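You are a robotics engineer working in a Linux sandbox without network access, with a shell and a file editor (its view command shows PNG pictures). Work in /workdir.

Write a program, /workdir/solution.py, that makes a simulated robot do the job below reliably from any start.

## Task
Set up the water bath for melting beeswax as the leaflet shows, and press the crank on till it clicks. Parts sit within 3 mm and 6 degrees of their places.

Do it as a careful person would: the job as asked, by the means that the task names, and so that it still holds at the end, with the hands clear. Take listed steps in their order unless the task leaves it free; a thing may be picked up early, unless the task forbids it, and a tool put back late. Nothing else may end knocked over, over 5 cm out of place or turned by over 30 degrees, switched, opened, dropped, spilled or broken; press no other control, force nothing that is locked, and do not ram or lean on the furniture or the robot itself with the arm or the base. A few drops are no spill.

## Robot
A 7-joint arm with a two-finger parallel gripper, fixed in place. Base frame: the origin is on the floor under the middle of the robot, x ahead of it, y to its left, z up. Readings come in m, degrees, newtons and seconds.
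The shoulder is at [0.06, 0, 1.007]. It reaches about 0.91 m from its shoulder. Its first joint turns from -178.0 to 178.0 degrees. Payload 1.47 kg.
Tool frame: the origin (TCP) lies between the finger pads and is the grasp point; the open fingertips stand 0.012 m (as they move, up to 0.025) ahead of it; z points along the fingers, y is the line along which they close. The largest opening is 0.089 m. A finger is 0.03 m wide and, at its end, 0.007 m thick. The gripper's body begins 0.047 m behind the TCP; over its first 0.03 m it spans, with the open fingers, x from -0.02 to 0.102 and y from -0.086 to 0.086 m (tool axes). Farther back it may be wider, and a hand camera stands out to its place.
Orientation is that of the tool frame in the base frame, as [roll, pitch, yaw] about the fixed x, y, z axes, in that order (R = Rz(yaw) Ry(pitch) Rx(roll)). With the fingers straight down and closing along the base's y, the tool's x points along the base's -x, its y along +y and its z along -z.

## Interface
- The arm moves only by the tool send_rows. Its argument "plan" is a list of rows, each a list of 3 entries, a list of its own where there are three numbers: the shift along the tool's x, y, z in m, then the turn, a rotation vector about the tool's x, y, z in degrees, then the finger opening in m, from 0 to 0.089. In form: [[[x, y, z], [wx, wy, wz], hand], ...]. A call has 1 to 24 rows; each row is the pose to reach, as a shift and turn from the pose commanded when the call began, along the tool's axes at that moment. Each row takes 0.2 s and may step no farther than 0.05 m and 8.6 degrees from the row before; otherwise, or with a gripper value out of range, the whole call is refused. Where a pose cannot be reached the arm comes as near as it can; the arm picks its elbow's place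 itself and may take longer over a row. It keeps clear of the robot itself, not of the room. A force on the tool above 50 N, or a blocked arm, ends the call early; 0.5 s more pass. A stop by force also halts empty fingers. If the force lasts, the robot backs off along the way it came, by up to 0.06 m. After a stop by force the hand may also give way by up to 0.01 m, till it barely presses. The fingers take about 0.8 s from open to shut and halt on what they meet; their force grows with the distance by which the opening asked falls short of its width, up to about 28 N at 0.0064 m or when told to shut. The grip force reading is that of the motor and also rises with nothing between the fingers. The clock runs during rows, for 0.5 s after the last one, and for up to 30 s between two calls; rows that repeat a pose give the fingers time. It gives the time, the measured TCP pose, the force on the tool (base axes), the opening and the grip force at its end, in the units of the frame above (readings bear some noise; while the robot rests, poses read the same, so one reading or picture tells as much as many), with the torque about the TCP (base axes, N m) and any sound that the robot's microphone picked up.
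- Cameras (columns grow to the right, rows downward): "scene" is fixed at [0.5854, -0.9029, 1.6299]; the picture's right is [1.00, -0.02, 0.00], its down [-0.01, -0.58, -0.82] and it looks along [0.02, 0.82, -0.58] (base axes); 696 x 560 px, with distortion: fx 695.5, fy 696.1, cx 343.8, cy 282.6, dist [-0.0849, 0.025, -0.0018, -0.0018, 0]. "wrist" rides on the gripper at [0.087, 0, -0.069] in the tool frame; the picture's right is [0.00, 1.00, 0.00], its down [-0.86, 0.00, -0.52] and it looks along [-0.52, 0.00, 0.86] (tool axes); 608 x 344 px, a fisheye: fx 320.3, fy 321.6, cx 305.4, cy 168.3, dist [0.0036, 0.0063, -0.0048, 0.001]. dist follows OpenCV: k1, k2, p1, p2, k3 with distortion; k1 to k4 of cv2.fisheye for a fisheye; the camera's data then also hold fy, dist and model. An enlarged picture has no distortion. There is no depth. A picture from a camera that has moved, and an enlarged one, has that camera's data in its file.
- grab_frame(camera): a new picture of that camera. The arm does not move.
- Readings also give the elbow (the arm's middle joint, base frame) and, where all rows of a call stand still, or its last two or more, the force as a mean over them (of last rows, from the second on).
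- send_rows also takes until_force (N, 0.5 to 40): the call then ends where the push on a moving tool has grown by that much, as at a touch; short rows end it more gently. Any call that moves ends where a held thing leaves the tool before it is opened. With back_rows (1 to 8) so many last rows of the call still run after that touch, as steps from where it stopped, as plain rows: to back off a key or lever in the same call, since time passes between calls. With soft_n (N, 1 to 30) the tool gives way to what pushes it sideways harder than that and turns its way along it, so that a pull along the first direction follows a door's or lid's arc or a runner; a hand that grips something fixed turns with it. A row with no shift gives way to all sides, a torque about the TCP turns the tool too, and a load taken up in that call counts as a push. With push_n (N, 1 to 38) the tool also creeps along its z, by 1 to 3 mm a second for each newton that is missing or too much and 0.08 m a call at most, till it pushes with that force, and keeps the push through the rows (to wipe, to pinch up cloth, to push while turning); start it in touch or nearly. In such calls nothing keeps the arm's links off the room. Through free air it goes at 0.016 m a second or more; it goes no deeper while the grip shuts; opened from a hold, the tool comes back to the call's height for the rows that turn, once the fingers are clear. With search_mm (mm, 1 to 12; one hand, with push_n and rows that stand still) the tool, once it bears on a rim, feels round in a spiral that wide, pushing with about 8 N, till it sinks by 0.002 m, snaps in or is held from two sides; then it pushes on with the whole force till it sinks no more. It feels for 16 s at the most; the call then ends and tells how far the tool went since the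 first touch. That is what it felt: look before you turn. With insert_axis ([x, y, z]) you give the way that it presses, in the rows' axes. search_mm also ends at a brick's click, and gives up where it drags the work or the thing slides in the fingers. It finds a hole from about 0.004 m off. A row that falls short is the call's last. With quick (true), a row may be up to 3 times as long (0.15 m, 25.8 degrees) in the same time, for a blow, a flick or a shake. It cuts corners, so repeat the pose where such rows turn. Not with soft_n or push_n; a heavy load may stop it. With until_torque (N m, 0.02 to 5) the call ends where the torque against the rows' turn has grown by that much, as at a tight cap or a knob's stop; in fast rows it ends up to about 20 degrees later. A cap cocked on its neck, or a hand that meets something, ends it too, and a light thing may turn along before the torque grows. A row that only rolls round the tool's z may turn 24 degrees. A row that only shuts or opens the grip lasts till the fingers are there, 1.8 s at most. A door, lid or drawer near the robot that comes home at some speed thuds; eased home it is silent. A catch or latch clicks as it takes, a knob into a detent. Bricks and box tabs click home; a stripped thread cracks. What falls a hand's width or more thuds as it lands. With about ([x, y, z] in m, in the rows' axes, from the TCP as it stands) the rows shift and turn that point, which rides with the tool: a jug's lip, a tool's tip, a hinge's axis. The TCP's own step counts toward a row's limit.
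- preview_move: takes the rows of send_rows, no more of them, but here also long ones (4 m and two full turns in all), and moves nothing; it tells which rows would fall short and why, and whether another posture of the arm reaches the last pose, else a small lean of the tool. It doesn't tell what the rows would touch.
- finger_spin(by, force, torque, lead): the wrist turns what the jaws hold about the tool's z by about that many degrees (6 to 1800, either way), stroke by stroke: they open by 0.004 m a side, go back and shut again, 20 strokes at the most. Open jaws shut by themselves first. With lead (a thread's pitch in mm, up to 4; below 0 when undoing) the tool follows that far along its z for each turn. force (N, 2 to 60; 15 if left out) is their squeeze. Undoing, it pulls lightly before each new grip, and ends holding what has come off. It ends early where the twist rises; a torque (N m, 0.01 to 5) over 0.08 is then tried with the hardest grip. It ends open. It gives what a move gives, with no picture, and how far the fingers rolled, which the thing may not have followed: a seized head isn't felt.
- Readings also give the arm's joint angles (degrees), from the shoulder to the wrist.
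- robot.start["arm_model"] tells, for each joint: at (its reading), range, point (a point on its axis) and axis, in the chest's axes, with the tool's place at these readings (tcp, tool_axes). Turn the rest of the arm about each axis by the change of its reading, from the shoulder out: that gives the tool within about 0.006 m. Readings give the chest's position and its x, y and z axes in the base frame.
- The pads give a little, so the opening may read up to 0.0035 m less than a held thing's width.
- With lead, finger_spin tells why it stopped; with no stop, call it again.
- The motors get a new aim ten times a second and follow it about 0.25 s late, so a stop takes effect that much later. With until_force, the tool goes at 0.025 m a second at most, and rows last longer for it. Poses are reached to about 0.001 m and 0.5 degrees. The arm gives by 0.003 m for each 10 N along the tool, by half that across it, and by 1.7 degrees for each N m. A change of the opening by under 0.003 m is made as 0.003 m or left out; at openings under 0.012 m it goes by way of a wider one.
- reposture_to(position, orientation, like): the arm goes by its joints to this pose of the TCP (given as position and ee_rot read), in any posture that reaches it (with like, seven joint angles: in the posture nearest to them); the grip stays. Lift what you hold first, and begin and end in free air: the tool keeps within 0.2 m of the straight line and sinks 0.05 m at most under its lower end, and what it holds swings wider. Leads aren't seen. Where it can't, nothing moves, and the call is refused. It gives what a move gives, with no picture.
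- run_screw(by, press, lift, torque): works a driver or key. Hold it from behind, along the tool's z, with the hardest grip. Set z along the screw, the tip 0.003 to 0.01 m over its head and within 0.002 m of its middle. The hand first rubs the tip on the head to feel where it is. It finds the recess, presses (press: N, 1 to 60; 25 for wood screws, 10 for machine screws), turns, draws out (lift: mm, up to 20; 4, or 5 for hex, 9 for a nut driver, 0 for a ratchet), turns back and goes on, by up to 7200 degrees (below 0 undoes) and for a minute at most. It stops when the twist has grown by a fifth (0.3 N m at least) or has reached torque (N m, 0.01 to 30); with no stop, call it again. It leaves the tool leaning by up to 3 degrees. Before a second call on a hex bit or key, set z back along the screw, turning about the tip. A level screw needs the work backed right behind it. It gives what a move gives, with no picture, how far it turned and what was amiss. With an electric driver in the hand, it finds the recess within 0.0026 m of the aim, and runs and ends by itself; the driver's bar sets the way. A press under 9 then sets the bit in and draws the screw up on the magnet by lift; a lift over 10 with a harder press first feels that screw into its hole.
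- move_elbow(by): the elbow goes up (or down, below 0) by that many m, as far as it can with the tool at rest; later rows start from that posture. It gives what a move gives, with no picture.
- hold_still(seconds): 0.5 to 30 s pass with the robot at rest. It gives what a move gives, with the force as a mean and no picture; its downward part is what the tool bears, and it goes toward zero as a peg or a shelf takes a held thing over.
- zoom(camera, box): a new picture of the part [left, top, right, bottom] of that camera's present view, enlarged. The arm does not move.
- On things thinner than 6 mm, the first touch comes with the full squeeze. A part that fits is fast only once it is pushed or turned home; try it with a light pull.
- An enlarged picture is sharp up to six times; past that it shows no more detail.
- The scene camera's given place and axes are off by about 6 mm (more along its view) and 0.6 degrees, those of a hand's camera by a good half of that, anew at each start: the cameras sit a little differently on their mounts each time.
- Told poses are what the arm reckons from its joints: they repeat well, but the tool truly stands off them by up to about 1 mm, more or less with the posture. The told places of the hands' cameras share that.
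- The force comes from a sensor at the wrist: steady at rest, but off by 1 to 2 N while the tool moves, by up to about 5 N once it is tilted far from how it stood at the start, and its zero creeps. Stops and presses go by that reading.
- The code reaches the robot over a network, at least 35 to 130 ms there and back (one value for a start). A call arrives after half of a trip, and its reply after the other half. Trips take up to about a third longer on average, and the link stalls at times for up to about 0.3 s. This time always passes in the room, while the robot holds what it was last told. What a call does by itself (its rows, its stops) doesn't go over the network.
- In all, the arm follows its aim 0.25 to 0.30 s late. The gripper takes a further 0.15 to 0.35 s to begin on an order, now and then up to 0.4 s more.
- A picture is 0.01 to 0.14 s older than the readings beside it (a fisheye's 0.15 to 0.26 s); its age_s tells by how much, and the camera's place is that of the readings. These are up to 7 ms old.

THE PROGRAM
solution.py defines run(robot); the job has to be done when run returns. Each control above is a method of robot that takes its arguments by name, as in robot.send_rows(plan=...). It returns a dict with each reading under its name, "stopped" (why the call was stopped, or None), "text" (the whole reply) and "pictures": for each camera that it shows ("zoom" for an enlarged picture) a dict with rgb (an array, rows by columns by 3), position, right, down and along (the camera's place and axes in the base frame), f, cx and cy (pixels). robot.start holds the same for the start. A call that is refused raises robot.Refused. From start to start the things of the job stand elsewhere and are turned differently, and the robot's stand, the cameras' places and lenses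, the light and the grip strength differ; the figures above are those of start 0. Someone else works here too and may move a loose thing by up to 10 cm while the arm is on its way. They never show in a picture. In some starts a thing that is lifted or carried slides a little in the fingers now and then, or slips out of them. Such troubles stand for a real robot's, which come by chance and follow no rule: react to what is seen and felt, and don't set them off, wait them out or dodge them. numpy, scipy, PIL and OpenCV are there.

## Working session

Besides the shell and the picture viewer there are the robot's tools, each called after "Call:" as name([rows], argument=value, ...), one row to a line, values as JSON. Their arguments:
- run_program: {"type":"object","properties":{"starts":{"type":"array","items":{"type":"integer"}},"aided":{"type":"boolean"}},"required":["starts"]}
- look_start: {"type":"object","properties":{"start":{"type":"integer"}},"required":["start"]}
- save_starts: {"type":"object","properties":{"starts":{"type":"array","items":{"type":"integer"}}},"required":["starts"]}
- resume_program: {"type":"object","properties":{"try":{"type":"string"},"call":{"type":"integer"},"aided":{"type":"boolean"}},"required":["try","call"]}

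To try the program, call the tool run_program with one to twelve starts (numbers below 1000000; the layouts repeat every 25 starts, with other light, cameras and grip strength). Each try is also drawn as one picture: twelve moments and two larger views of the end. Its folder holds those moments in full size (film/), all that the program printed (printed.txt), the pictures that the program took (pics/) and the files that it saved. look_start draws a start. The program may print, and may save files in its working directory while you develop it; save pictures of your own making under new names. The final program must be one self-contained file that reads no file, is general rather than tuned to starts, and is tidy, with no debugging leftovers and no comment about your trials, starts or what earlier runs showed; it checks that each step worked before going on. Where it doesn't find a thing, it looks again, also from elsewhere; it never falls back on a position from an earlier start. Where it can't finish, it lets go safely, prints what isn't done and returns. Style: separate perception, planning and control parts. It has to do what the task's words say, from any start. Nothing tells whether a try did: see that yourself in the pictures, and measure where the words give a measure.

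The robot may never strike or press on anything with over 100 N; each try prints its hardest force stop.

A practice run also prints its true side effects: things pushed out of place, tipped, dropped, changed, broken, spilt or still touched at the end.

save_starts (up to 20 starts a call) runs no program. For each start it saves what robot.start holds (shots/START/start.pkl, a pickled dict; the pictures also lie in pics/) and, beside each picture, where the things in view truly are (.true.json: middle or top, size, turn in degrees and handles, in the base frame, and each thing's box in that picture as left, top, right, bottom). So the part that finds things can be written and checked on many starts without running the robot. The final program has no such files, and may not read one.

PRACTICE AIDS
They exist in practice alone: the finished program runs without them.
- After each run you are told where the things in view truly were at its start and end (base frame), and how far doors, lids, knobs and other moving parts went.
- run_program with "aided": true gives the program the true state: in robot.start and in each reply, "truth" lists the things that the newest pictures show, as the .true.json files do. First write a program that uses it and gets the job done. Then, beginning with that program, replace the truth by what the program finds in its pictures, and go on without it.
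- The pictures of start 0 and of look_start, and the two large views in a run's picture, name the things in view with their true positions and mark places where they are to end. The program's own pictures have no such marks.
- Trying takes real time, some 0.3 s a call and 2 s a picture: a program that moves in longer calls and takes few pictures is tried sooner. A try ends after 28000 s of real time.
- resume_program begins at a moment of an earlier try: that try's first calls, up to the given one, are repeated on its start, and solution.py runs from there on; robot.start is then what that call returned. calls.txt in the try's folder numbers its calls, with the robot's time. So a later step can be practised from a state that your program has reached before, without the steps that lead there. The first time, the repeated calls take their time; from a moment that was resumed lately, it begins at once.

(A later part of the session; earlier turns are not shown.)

```bash
cd /workdir && sed -n 1,140p runs/027_start131/log.txt | cut -c1-220; ls runs/027_start131 runs/027_start174 runs/027_start144; cat dev/logger.py
```

```text
  #2 repo t6 n0  [463.3, 115.3, 1099.8] F [-0.7, 0.1, -0.3] w 88.8 q [15, -11, 0, 107, 0, 84, 0] 
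  #3 send t8 n6  [543.1, 71.9, 1060.4] F [-0.8, 0.4, -0.6] w 88.8 q [11, -7, -2, 113, -1, 62, 15] 
      lag [0.7, 0.7, -0.2] 0.39
  #4 send t9 n6  [622.0, 28.3, 1021.1] F [0.0, -0.1, 0.3] w 88.8 q [7, 0, -2, 115, -13, 41, 42] 
      lag [0.4, 1.1, -0.3] 0.3
  #5 send t11 n6  [701.9, -15.8, 982.0] F [-0.1, -0.1, -0.2] w 88.8 q [11, 16, -8, 104, -37, 37, 81] 
      lag [1.2, 1.1, -0.3] 0.36
      rest [1.0, 1.3, -0.2] 0.36 F [-0.2, 0.0, -0.2]
  #11 send t16 n13  [833.0, -33.6, 982.3] F [-0.4, 0.1, -0.3] w 88.8 q [-28, 52, 37, 56, -1, 51, -37] 
      lag [0.2, 0.5, 0.0] 0.13
  #12 move t17 n0 {'by': 0.3} [833.3, -33.1, 982.3] F [-0.5, 0.2, 0.2] w 88.8 q [-24, 51, 30, 56, 5, 52, -40] out of reach, approached as far as the arm can: row 1
  #13 repo t18 n0  [832.3, -34.7, 982.8] F [-0.4, 0.4, 0.1] w 88.8 q [-9, 48, 0, 55, 33, 56, -51] 
      rest [0.3, 0.0, -0.5] 0.1 F [-0.4, 0.2, 0.2]
  #16 send t23 n11  [668.0, 168.7, 992.7] F [-0.6, 0.2, 0.4] w 88.8 q [0, 17, 12, 97, 22, 47, -95] 
      lag [-0.0, 1.0, -1.4] 0.41
      rest [0.3, 0.6, -1.4] 0.48 F [-0.7, 0.1, 0.1]
  #20 send t28 n14  [603.8, 53.8, 1002.3] F [-0.3, -0.2, -0.4] w 88.8 q [2, 4, -1, 109, 15, 54, -14] 
      lag [0.1, -0.2, -0.6] 0.08
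      rest [0.1, 0.6, -0.9] 0.28 F [0.0, -0.1, -0.1]
  #23 send t30 n5  [548.5, 133.7, 1002.5] F [-0.3, -0.3, -0.4] w 88.8 q [8, -6, 6, 124, 2, 44, 16] 
      lag [0.6, 0.5, 0.9] 0.27
  #24 send t32 n5  [492.4, 211.3, 1001.8] F [-0.2, 0.1, -0.1] w 88.8 q [10, -10, 18, 127, -11, 46, 50] 
      lag [0.4, -0.5, 0.7] 0.15
  #25 send t34 n5  [436.6, 290.6, 1001.3] F [-0.1, 0.2, -0.1] w 88.8 q [14, -5, 31, 119, -22, 60, 81] 
      lag [0.5, 0.3, 0.6] 0.21
  #26 move t34 n0 {'by': 0.3} [436.7, 289.9, 1001.3] F [-0.3, 0.2, -0.2] w 88.8 q [14, -5, 31, 119, -22, 60, 81] out of reach, approached as far as the arm can: row 1
  #27 repo t36 n0  [436.2, 290.3, 1001.0] F [-0.2, 0.2, -0.1] w 88.8 q [40, -4, 6, 119, -25, 61, 83] 
  #28 send t37 n2  [413.6, 321.7, 1000.3] F [-0.2, -0.5, -0.2] w 88.8 q [43, 0, 10, 113, -26, 69, 93] 
      lag [-0.1, -0.1, -0.2] 0.28
      rest [-0.2, 0.0, -0.4] 0.22 F [-0.3, -0.1, -0.1]
  #31 send t40 n8  [502.2, 312.1, 992.9] F [-0.4, -0.1, 0.1] w 88.8 q [38, -4, -1, 127, -11, 28, 36] 
      lag [0.7, -0.1, -0.1] 0.38
  #32 send t42 n5  [546.0, 307.6, 989.4] F [-0.5, 0.1, -0.3] w 88.8 q [36, 2, -6, 121, 27, 30, -18] 
      lag [0.5, 0.1, -0.1] 0.29
      rest [0.2, 0.2, -0.1] 0.29 F [-0.5, 0.2, -0.3]
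[10] plan tealight direct=True lean 0/0 w38 cost 1.1 grip [0.0, -0.0, 32.6] 0.5s
  #39 send t76 n5  [540.4, 244.7, 918.2] F [-0.6, 0.0, -0.3] w 49.9 q [41, 6, -16, 122, 16, 36, -10] 
      lag [-0.4, -0.8, -0.2] 0.31
  #40 send t78 n6  [534.6, 170.7, 832.9] F [-0.5, 0.4, -0.2] w 49.9 q [38, 17, -19, 119, 8, 44, -6] 
      lag [-0.4, -0.1, -0.2] 0.15
      rest [-0.4, -0.1, -0.2] 0.11 F [-0.5, 0.2, -0.3]
[11] track tealight True d[0.4, 0.1, 0.7] r[0.1, 0.1, -0.0] agree [0.85, 0.75]  0.1s
  #44 send t80 n1  [535.7, 171.1, 817.7] F [-0.9, 0.0, -0.7] w 49.9 q [38, 19, -19, 119, 9, 42, -7] 
      lag [0.3, 0.2, -0.4] 0.15
  #45 send t82 n7 {'until_force': 3.5} [535.2, 170.9, 795.2] F [-0.6, 0.4, 0.1] w 49.9 q [37, 22, -18, 120, 10, 39, -8] 
      lag [-0.2, 0.0, 0.1] 0.11
  #46 send t84 n7 {'until_force': 3.5} [535.6, 171.0, 783.0] F [-0.7, -0.3, -0.4] w 49.9 q [36, 23, -17, 120, 11, 37, -9] 
      lag [0.2, 0.1, -0.1] 0.11
  #47 send t86 n2  [535.6, 170.9, 783.1] F [-0.7, 0.0, -0.2] w 37.2 q [36, 23, -17, 120, 11, 37, -8] 
      lag [0.2, 0.0, 0.0] 0.29
  #48 send t88 n5  [535.2, 171.1, 808.8] F [-0.9, 0.2, -0.4] w 37.2 q [37, 20, -18, 119, 9, 41, -7] 
      lag [-0.2, 0.2, 0.7] 0.29
      rest [-0.4, 0.0, 0.3] 0.29 F [-0.9, 0.4, -0.3]
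[12] track tealight(held) True d[0.4, 0.1, 0.3] r[-0.1, -0.1, -0.0] agree [0.81, 0.4]  0.2s
  #52 send t92 n10  [719.8, 143.0, 818.5] F [-0.5, -0.3, 0.0] w 37.2 q [23, 51, -18, 66, 16, 63, -5] 
      lag [-0.1, -0.0, -0.9] 0.15
      rest [0.3, -0.5, -0.3] 0.15 F [-0.6, -0.3, -0.1]
[13] track tealight(held) True d[-0.5, -0.0, 0.8] r[-0.0, 0.6, -0.0] agree [0.83, 0.51]  0.2s
[14] track stand True d[0.2, 0.1, -0.2] r[0.0, 0.1, -0.1] agree [0.74, 0.82]  0.4s
[15] match tealight d[0.3, -0.1, -0.3] r[0.1, 0.3, -0.0] [0.81, 0.64] stand d[0.2, -0.4, 0.0] r[0.0, 0.0, 0.0] [0.77, 0.82] slip [[-0.1, 0.1, 0.1], [0.2, 0.3, -0.2]]
  #56 send t95 n1 {'until_force': 3.5} [720.9, 143.2, 809.5] F [-0.6, -0.2, -0.7] w 37.2 q [23, 53, -18, 64, 16, 65, -4] 
      lag [-0.3, 0.4, -0.3] 0.24
  #57 send t96 n5 {'until_force': 3.5} [721.2, 143.0, 798.8] F [-0.6, 0.2, -0.5] w 37.2 q [23, 54, -18, 64, 16, 64, -4] 
      lag [0.0, 0.2, 0.0] 0.24
  #58 send t99 n9 {'until_force': 3.5} [721.2, 142.9, 790.1] F [-0.3, -0.3, 0.4] w 37.2 q [23, 55, -18, 65, 16, 62, -4] 
      lag [0.0, 0.1, 0.3] 0.24
  #59 send t100 n6 {'until_force': 3.5} [721.4, 143.0, 790.1] F [-1.1, -0.3, 0.6] w 37.2 q [22, 55, -18, 64, 16, 63, -4] stopped in row 5: TOUCH
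lowered to -0.2
  #60 send t102 n2  [721.4, 143.0, 790.1] F [-0.7, -0.4, -0.3] w 46.1 q [22, 55, -18, 64, 16, 63, -4] 
      lag [0.0, 0.0, 0.0] 0.0
  #61 send t104 n8  [721.9, 143.0, 840.7] F [-0.9, 0.0, -0.5] w 46.1 q [22, 52, -18, 62, 15, 68, -4] 
      lag [-0.2, -0.3, 0.6] 0.0
      rest [-0.3, -0.3, 0.1] 0.0 F [-0.9, 0.0, -0.4]
[16] track tealight True d[0.0, 0.2, 0.7] r[1.4, 0.1, -0.0] agree [0.88, 0.63]  0.1s
== install tealight done at call 64; misfit [0.6, 1.2] true paddle [] off axis [0.3, 0.2]
[18] seems moved thermometer
      rest [-0.1, -0.0, 0.1] 0.0 F [-0.9, 0.1, -0.3]
  #69 send t110 n7  [649.8, 127.6, 914.2] F [-0.6, -0.6, -0.4] w 46.1 q [28, 30, -20, 85, 11, 66, -4] 
      lag [0.0, 0.1, 0.2] 0.0
  #70 send t112 n8  [765.5, -24.6, 948.4] F [-0.6, 0.2, 0.1] w 88.8 q [28, 34, -33, 90, -5, 32, -6] 
      lag [0.1, -0.8, -0.6] 0.43
  #71 move t114 n0 {'by': 0.3} [765.4, -23.4, 948.5] F [-0.3, -0.1, -0.2] w 88.8 q [19, 32, -22, 90, -16, 33, 0] out of reach, approached as far as the arm can: row 1
  #72 repo t115 n0  [765.1, -23.0, 948.8] F [-0.6, 0.0, -0.9] w 88.8 q [2, 30, 0, 89, -33, 37, 9] 
      rest [-0.4, -0.8, 0.3] 0.1 F [-0.4, 0.0, -0.4]
  #76 send t124 n11  [742.5, -152.4, 949.2] F [-0.9, 0.1, -0.1] w 88.8 q [-29, 28, 16, 94, 20, 29, 3] 
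      lag [-0.3, -0.1, 0.2] 0.3
      rest [0.3, -0.4, 0.6] 0.3 F [-0.7, -0.3, -0.3]
[19] find(seek) thermometer 4 ([835.9, -101.5, 767.1], 90.3) 45.7s
way out cover direct=False lean 30/30 w18 cost 4.6 8s
  #80 send t133 n10  [838.2, 58.5, 834.3] F [-0.9, 0.1, -0.3] w 30.5 q [-9, 55, 18, 68, -3, 29, -23] 
      lag [-0.1, 0.3, -1.5] 0.23
      rest [-0.2, 0.0, -0.5] 0.29 F [-0.9, 0.2, -0.4]
[20] track cover True d[0.5, 0.0, -0.5] r[0.0, 0.0, 0.0] agree [0.78, 0.75]  0.4s
  #84 send t138 n2  [846.3, 61.4, 823.2] F [-0.9, 0.2, -0.1] w 30.5 q [-8, 58, 18, 64, -4, 30, -24] 
      lag [0.7, 0.1, 0.4] 0.32
  #85 send t141 n7 {'until_force': 3.5} [855.9, 65.9, 802.9] F [-1.0, 0.0, -0.3] w 30.5 q [-6, 63, 17, 59, -4, 30, -24] 
      lag [-0.2, -0.1, 0.0] 0.18
  #86 send t143 n7 {'until_force': 3.5} [861.6, 67.7, 791.9] F [-0.8, -0.1, 0.0] w 30.5 q [-6, 66, 17, 55, -4, 31, -24] 
      lag [0.1, -0.8, -0.6] 0.18
  #87 send t145 n2  [861.0, 68.4, 792.4] F [-1.0, -0.2, -0.2] w 17.3 q [-6, 66, 17, 55, -4, 31, -24] 
      lag [-0.5, -0.1, -0.1] 0.13
  #88 send t147 n5  [861.5, 68.6, 817.7] F [-0.6, -0.2, -1.9] w 17.3 q [-6, 64, 17, 55, -4, 33, -23] 
      lag [-0.0, 0.1, 0.2] 0.13
      rest [-0.0, 0.1, -0.2] 0.13 F [-0.6, -0.2, -1.8]
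[21] track cover(held) True d[-0.6, -0.8, -0.1] r[-0.1, -0.2, 0.6] agree [0.77, 0.7]  0.5s
  #92 send t155 n19  [531.0, 228.3, 818.7] F [0.1, 0.0, 3.7] w 17.5 q [-34, 42, 56, 110, -6, 49, -100] 
      lag [1.3, -0.2, 1.4] 1.07
  #93 move t156 n0 {'by': 0.3} [530.4, 227.7, 817.9] F [0.1, -0.5, 3.3] w 18.0 q [-14, 30, 33, 110, 16, 51, -116] out of reach, approached as far as the arm can: row 1
      rest [0.7, -0.9, 0.6] 0.82 F [0.1, -0.5, 3.2]
[22] track cover(held) True d[6.5, 5.5, -18.4] r[-10.6, 24.4, 4.8] agree [0.72, 0.72]  0.5s
  #97 send t161 n6 {'until_force': 3.5} [531.2, 229.0, 816.1] F [-0.4, -0.6, 2.3] w 18.0 q [-9, 29, 30, 109, 10, 51, -111] stopped in row 4: TOUCH
lowered to 26.2
  #98 send t163 n2  [531.1, 229.0, 815.4] F [-1.0, -0.2, -0.2] w 26.4 q [-9, 30, 30, 109, 10, 51, -111] 
      lag [-0.1, 0.0, -0.7] 0.32
  #99 send t166 n8  [542.4, 212.2, 861.2] F [-1.1, -0.1, -0.3] w 26.4 q [-12, 26, 31, 105, 11, 58, -111] 
      lag [0.1, -0.1, -0.7] 0.32
      rest [0.1, 0.0, -0.9] 0.32 F [-1.0, 0.0, -0.4]
[23] track cover True d[-0.4, 1.0, 3.9] r[11.5, 1.1, -0.6] agree [0.58, 0.74]  0.4s
[24] plan pan direct=True lean 0/0 w3 cost 0.4 grip [25.0, 46.5, 59.0] 1.0s
  #109 move t191 n0 {'by': 0.3} [542.6, 212.3, 861.1] F [-0.6, -0.2, 0.0] w 26.4 q [4, 23, 11, 105, 20, 60, -118] out of reach, approached as far as the arm can: row 1
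  #110 send t195 n15  [570.1, 401.4, 859.6] F [-1.0, -0.2, 0.0] w 15.1 q [40, 41, -3, 75, 2, 63, -6] 
      lag [0.1, -0.1, 0.1] 0.35
      rest [0.0, 0.0, 0.3] 0.41 F [-0.9, -0.2, -0.2]
[25] track pan True d[-0.8, 2.2, -0.8] r[-0.2, -0.0, -0.2] agree [0.74, 0.75]  0.3s
  #114 send t199 n2  [569.2, 404.0, 843.7] F [-0.8, -0.3, -0.1] w 15.1 q [40, 42, -3, 75, 2, 61, -6] 
      lag [-0.1, 0.1, -0.8] 0.32
  #115 send t202 n7 {'until_force': 3.5} [569.8, 404.0, 821.0] F [-1.1, -0.1, 0.2] w 15.1 q [40, 44, -3, 76, 2, 59, -6] 
      lag [0.5, 0.1, -0.5] 0.22
  #116 send t204 n7 {'until_force': 3.5} [569.5, 403.8, 809.3] F [-0.7, -0.4, 0.0] w 15.1 q [40, 45, -2, 77, 2, 57, -6] 
      lag [0.2, -0.1, -0.2] 0.22
  #117 send t206 n2  [569.4, 403.9, 809.1] F [-1.3, 0.0, 0.0] w 2.9 q [40, 45, -2, 77, 2, 57, -6] 
      lag [0.1, 0.0, -0.4] 0.32
  #118 send t207 n5  [569.5, 404.1, 833.8] F [-0.7, -0.1, -3.0] w 2.9 q [40, 43, -2, 76, 2, 60, -5] 
      lag [0.2, 0.2, -0.7] 0.14
      rest [0.2, -0.1, -0.7] 0.17 F [-0.8, 0.0, -2.8]
[26] track pan(held) True d[0.1, -0.6, 1.2] r[0.6, -0.1, -0.0] agree [0.75, 0.51]  0.5s
  #122 send t215 n17  [667.8, 132.3, 889.4] F [-1.6, -0.4, -2.3] w 2.9 q [8, 33, 4, 83, -2, 62, -116] 
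      lag [-1.2, 0.1, -0.3] 0.17
      rest [-1.0, -0.1, -0.5] 0.2 F [-0.8, -0.1, -2.6]
[27] track pan(held) True d[0.0, 0.1, -0.6] r[-0.1, -0.2, -0.0] agree [0.74, 0.7]  0.5s
runs/027_start131:
calls.txt
film
film.png
log.txt
pics
printed.txt
rec.pkl
solution.py

runs/027_start144:
log.txt
pics
printed.txt
solution.py

runs/027_start174:
calls.txt
film
film.png
log.txt
pics
printed.txt
solution.py
import pickle, time, traceback
_LOG=open('log.txt','w'); _N=[0]; _REC=[]; _JOB=[None]; _TRUTH={}
_NAMES={'warmer stand':'stand','unlit tea light':'tealight','oblong water pan':'pan','red pan cover':'cover','melting beaker':'beaker','stirring paddle':'paddle','beaker lid':'lid','dial thermometer':'thermometer','stirring crank':'crank','thermometer holder':'holder'}
def _log(*a): print(*a,file=_LOG,flush=True)
def _r(x,n=1): return np.round(np.asarray(x,float),n).tolist()
class _Spy:
    def __init__(s,robot): s._robot=robot; s.start=robot.start; s.Refused=robot.Refused
    def __getattr__(s,name):
        f=getattr(s._robot,name)
        def g(**k):
            _N[0]+=1
            r=f(**k)
            if r.get('truth'):
                t=r['truth']; t=t['things'] if isinstance(t,dict) else t
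                _TRUTH.update({_NAMES.get(x['name']):x for x in t})
            if name not in('zoom','preview_move'):
                extra=[l for l in r['text'].split('\n') if l.split(':')[0] not in('t','position','ee_rot','ft_force','moment','gripper_width','gripper_force','joint angles','elbow','chest position','chest axes','mean force',"joints allow a turn about the tool's z of")]
                if name!='hold_still' or extra: _log(f"  #{_N[0]} {name[:4]} t{r['t']:.0f} n{len(k.get('plan',[]))}",{a:b for a,b in k.items() if a not in('plan','position','orientation','like')} or '',_r(np.array(r['position'])*1000),'F',_r(r['ft_force']),'w',_r(r['gripper_width']*1000),'q',[int(q) for q in r['joint angles']],'|'.join(extra).replace('the force on the tool changed by as much as was asked; the commanded pose now lies on the row\'s line, as far along as the tool got','TOUCH')[:300])
            return r
        return g
def _state(w): return dict(bodies={n:(b.pose.copy(),b.held) for n,b in w.bodies.items()},table=w.table,installed=list(w.installed))
def _viewrec(v): return dict({k:x for k,x in v.__dict__.items() if k not in('rgb','hand','_levels','_oriented','camera')},camera=v.camera.name,error=v.camera.error.copy(),beige=v.camera.beige)
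def _patch(cls,name,after=None,before=None):
    f=getattr(cls,name)
    def g(s,*a,**k):
        t0=time.process_time(); c=before(s,*a,**k) if before else None
        r=f(s,*a,**k)
        if after: after(s,r,c,time.process_time()-t0,*a,**k)
        return r
    setattr(cls,name,g)
def _look(s,r,c,dt,*a,**k):
    if r is not None: r.call=_N[0]
_patch(Eyes,'look',_look)
def _err(b,tool):
    if b.name not in _TRUTH: return ''
    return 'vs truth '+str(_r((carry(b.placed(tool),b.shape.centre)-_TRUTH[b.name]['centre'])*1000))+f" tilt {tilt(b.placed(tool)):.1f}/{_TRUTH[b.name]['tilt']}"+(f" yaw {heading(b.placed(tool)[:3,0]):.1f}/{[v for k,v in _TRUTH[b.name].items() if 'turn' in k or 'yaw' in k]}" if b.name in('paddle','crank') else '')
def _delta(old,new): return f"d{_r((new[:3,3]-old[:3,3])*1000)} r{_r(np.degrees(rotation_vector(new[:3,:3]@old[:3,:3].T)))}"
def _track(s,r,c,dt,name,views):
    _REC.append(dict(kind='track',name=name,before=c,after=_state(s),views=[_viewrec(v) for v in views],ok=r))
    _log(f"[{len(_REC)-1}] track {name}{'(held)' if s[name].held else ''} {r}",_delta(c['bodies'][name][0],s[name].pose),'agree',[_r(agreement(s[name],[v],s.others(name)),2) for v in views],_err(s[name],views[0].tool),f'{dt:.1f}s')
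_patch(World,'track',_track,lambda s,*a,**k:_state(s))
def _match(s,r,c,dt,names,views):
    _REC.append(dict(kind='match',name=s.load.name,names=list(names),before=c,after=_state(s),views=[_viewrec(v) for v in views]))
    _log(f"[{len(_REC)-1}] match",*[n+' '+_delta(c['bodies'][n][0],s[n].pose)+' '+str([_r(agreement(s[n],[v],s.others(n)),2) for v in views]) for n in [s.load.name,*names]],'slip',[_r(v.slip[:3]*1000) for v in views])
_patch(World,'match_load',_match,lambda s,*a,**k:_state(s))
def _find(s,r,c,dt,name,views,*a,**k):
    _REC.append(dict(kind='find',name=name,args=(a,k),before=c,views=[_viewrec(v) for v in views],ok=r is not None))
    if r is None or a or k.get('thorough'): _log(f"[{len(_REC)-1}] find {name}",len(views),None if r is None else (_r(r.centre*1000),_r(tilt(r.pose)),_r(agreement(r,views,s.others(name)),2)),f'{dt:.1f}s')
_patch(World,'find',_find,lambda s,*a,**k:_state(s))
def _seek(s,r,c,dt,name,views,*a,**k):
    _REC.append(dict(kind='find',name=name,args=(a,dict(thorough=True)),before=c,views=[_viewrec(v) for v in views],ok=r is not None))
    _log(f"[{len(_REC)-1}] find(seek) {name}",len(views),None if r is None else (_r(r.centre*1000),_r(tilt(r.pose))),f'{dt:.1f}s')
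_patch(Observer,'_seek',_seek,lambda s,*a,**k:_state(s.world))
def _moved(s,r,c,dt,name,views):
    if r:
        _REC.append(dict(kind='moved',name=name,before=_state(s),views=[_viewrec(v) for v in views])); _log(f"[{len(_REC)-1}] seems moved {name}")
_patch(World,'seems_moved',_moved)
def _transfer(s,r,c,dt,name):
    r,direct=r if isinstance(name,str) else (r,'turn %.0f'%name)
    _REC.append(dict(kind='plan',name=name,before=_state(s.world),views=[],plan=r and (r.pose,tuple(r.hold),*r[2:])))
    _log(f"[{len(_REC)-1}] plan {name} direct={direct}",None if r is None else f"lean {lean_of(r.pose@r.grip):.0f}/{lean_of(r.goal@r.grip):.0f} w{r.width*1000:.0f} cost {r.cost:.1f} grip {_r(r.grip[:3,3]*1000)}",f'{dt:.1f}s')
_patch(Planner,'next_move',_transfer); _patch(Planner,'crank_turn',_transfer)
def _wayout(s,r,c,dt,b):
    if r: _log(f"way out {b.name} direct=False lean {lean_of(r.pose@r.grip):.0f}/{lean_of(r.goal@r.grip):.0f} w{r.width*1000:.0f} cost {r.cost:.1f} {dt:.0f}s")
_patch(Planner,'way_out',_wayout)
def _lower(s,r,c,dt,*a,**k): _log('lowered to',_r(r*1000))
_patch(Handler,'lower',_lower)
def _send(s,r,c,dt,poses,**k):
    if r and not k.get('quiet'): _log('      lag',_r((s.tool[:3,3]-poses[-1][:3,3])*1000),_r(pose_gap(s.tool,poses[-1])[1],2))
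_patch(Arm,'send',_send)
def _rest(s,r,c,dt,*a): _log('      rest',_r((s.tool[:3,3]-c[:3,3])*1000),_r(pose_gap(s.tool,c)[1],2),'F',_r(s.reading['ft_force']))
_patch(Arm,'rest',_rest,lambda s,*a:s.aim.copy())
def _installed(s,r,c,dt,step,name):
    if name=='stand': return
    w=s.world; _log(f"== {step.__name__} {name} done at call {_N[0]}; misfit",_r(np.array(w.misfit(name))*[1000,1]),'true paddle',[v for k,v in _TRUTH.get('paddle',{}).items() if 'turn' in k or 'yaw' in k],'off axis',_r((w[name].pose-w['stand'].pose)[:2,3]*1000))
    e=s.observer.eyes
    _REC.append(dict(kind='done',name=name,call=_N[0],before=_state(w),views=[],cams={c.name:(c.error,c.beige) for c in(e.wrist,e.scene)}))
_patch(Job,'persist',_installed)
_patch(Observer,'inspect_bath',lambda s,r,c,dt:_log('inspect',r,{n:_r(np.array(s.world.misfit(n))*[1000,1]) for n in SEATS}))
_patch(Job,'__init__',lambda s,*a:_JOB.__setitem__(0,s))
def _trouble(s,*a): Exception.__init__(s,*a); _log('!! Trouble',*a)
Trouble.__init__=_trouble
_run=run
def run(robot):
    t0=time.time()
    try: _run(_Spy(robot))
    except Exception: _log(traceback.format_exc()); print(traceback.format_exc()[-300:])
    finally:
        if 'stand' in _TRUTH: _log('TRUE offsets',{n:_r((np.array(_TRUTH[n]['centre'])-_TRUTH['stand']['centre'])*1000,0) for n in SEATS if n in _TRUTH})
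        _log('real %.0f cpu %.0f calls %d'%(time.time()-t0,time.process_time(),_N[0]))
        pickle.dump(dict(rec=_REC,start=robot.start),open('rec.pkl','wb'))
```

```bash
cd /workdir && sed -n 140,215p runs/027_start131/log.txt | grep -v "lag\|rest" | cut -c1-220; cat runs/027_start131/printed.txt; python3 dev/rec.py 027_start131:22; cp pics/a.png pics/r22.png; python3 dev/rec.py 027_start131:23; cp pics/a.png pics/r23.png
```

```text
[27] track pan(held) True d[0.0, 0.1, -0.6] r[-0.1, -0.2, -0.0] agree [0.74, 0.7]  0.5s
[28] track stand True d[-0.5, 0.5, 0.1] r[0.1, 0.1, 0.1] agree [0.69, 0.77]  0.4s
[29] match pan d[0.0, 0.0, 0.0] r[-0.0, 0.0, 0.0] [0.74, 0.7] stand d[0.2, -0.0, -0.2] r[0.0, 0.0, -0.0] [0.69, 0.77] slip [[0.1, 0.1, 0.0], [0.2, 0.3, 0.3]]
  #126 send t220 n2 {'until_force': 3.5} [668.7, 132.5, 878.5] F [-0.7, -0.7, -2.1] w 2.9 q [8, 34, 5, 84, -2, 61, -116] 
  #127 send t222 n5 {'until_force': 3.5} [668.6, 132.2, 867.3] F [-0.5, -0.4, -2.2] w 2.9 q [8, 35, 5, 84, -2, 60, -115] 
  #128 send t225 n9 {'until_force': 3.5} [668.3, 132.3, 858.7] F [-1.1, -0.2, -2.2] w 2.9 q [8, 35, 5, 85, -2, 59, -115] 
  #129 send t228 n11 {'until_force': 3.5} [668.4, 132.4, 855.2] F [-0.9, -0.3, -2.0] w 2.9 q [8, 35, 4, 86, -3, 58, -115] stopped in row 9: TOUCH
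lowered to 0.6
  #130 send t230 n2  [668.4, 132.4, 855.4] F [-1.1, -0.2, -0.4] w 13.9 q [8, 35, 4, 85, -3, 58, -115] 
  #131 send t232 n8  [668.4, 132.4, 904.7] F [-1.1, -0.3, -0.4] w 13.9 q [8, 32, 5, 82, -3, 64, -115] 
[30] track pan True d[0.2, 0.3, -1.2] r[0.3, -0.1, 0.1] agree [0.72, 0.75]  0.3s
== install pan done at call 134; misfit [0.4, 0.4] true paddle [] off axis [0.2, -0.1]
[32] seems moved cover
  #139 send t240 n1  [668.6, 132.1, 916.7] F [-0.8, -0.3, 0.0] w 13.9 q [8, 32, 5, 81, -3, 66, -115] 
  #140 send t243 n10  [521.4, 243.1, 969.3] F [-0.4, -0.1, 0.0] w 88.8 q [16, -4, 11, 131, 0, 29, -49] 
  #141 send t245 n6  [462.5, 286.9, 990.6] F [-0.5, 0.0, -0.1] w 88.8 q [10, -13, 28, 137, -26, 29, 5] 
  #142 move t247 n0 {'by': 0.3} [462.6, 287.2, 990.6] F [-0.4, 0.0, 0.0] w 88.8 q [10, -13, 28, 137, -26, 29, 5] out of reach, approached as far as the arm can: row 1
  #143 repo t248 n0  [462.0, 287.9, 989.0] F [-0.7, 0.1, -0.2] w 88.8 q [39, -11, 0, 136, -37, 32, 13] 
  #147 send t253 n9  [507.9, 208.9, 989.1] F [-0.4, -0.2, 0.3] w 88.8 q [40, -11, -17, 133, 10, 34, -4] 
  #148 send t255 n5  [527.4, 175.5, 989.3] F [-0.5, 0.2, 0.4] w 88.8 q [41, -11, -25, 134, 31, 33, -13] 
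  #149 move t256 n0 {'by': 0.3} [527.4, 175.4, 989.4] F [-0.6, 0.3, 0.6] w 88.8 q [41, -11, -25, 134, 31, 33, -12] out of reach, approached as far as the arm can: row 1
  #150 repo t258 n0  [527.0, 175.5, 989.2] F [-0.7, -0.4, 0.1] w 88.8 q [15, -10, 0, 134, 39, 35, -18] 
[33] find(seek) cover 4 ([577.2, 235.8, 763.3], 177.0) 15.2s
[34] plan cover direct=True None 1.6s
!! Trouble there is no way to grip the cover
[35] track cover True d[-0.2, 0.2, -0.3] r[-0.1, 0.0, 0.0] agree [0.87, 0.83]  0.2s
[36] plan cover direct=True None 1.7s
!! Trouble there is no way to grip the cover
  #161 send t293 n11  [474.6, 251.9, 945.1] F [-0.3, 0.2, 0.2] w 88.8 q [8, -11, 25, 142, -34, 20, 8] 
  #162 move t294 n0 {'by': 0.3} [474.8, 252.0, 945.3] F [-0.3, 0.2, 0.2] w 88.8 q [8, -11, 25, 142, -34, 20, 7] out of reach, approached as far as the arm can: row 1
  #163 repo t296 n0  [474.8, 252.9, 945.0] F [-0.8, 0.0, 0.2] w 88.8 q [32, -9, 1, 141, -43, 23, 14] 
  #167 send t301 n11  [526.3, 177.1, 951.6] F [-0.6, 0.0, 0.1] w 88.8 q [30, -5, -11, 132, 11, 34, 10] 
  #168 send t303 n5  [540.2, 155.6, 952.8] F [-0.8, -0.3, 0.6] w 88.8 q [29, -5, -14, 134, 26, 30, 8] 
[37] find(seek) cover 4 ([577.4, 235.9, 763.2], 177.4) 13.7s
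[38] plan cover direct=True None 1.9s
!! Trouble there is no way to grip the cover
  #176 send t334 n11  [490.3, 231.3, 947.5] F [-0.3, -0.1, -0.1] w 88.8 q [31, -7, 0, 136, -23, 30, 10] 
  #177 send t336 n5  [475.9, 252.5, 945.6] F [-0.6, -0.3, -0.2] w 88.8 q [30, -9, 3, 141, -43, 22, 15] 
  #181 send t341 n11  [526.1, 176.7, 951.1] F [-0.5, -0.3, 0.2] w 88.8 q [28, -5, -9, 132, 12, 34, 9] 
  #182 send t343 n5  [540.9, 155.7, 953.1] F [-0.7, -0.2, 0.1] w 88.8 q [27, -5, -12, 133, 27, 30, 8] 
[39] find(seek) cover 4 ([577.3, 236.0, 763.2], 176.9) 14.3s
[40] plan cover direct=True None 1.7s
!! Trouble there is no way to grip the cover
  #190 send t380 n11  [489.5, 230.7, 946.9] F [-0.2, -0.6, -0.3] w 88.8 q [30, -7, 0, 137, -23, 30, 9] 
  #191 send t382 n5  [475.4, 252.8, 945.5] F [-0.2, -0.2, 0.3] w 88.8 q [28, -9, 5, 141, -43, 22, 15] 
Stopped, as there is no way to grip the cover. Not done: putting in the cover; putting in the beaker; putting in the paddle; putting in the lid; looking how the paddle is turned; putting in the crank; pressing the crank till it clicks; swinging the crank aside; putting in the thermometer; pointing the crank as the leaflet shows.
```

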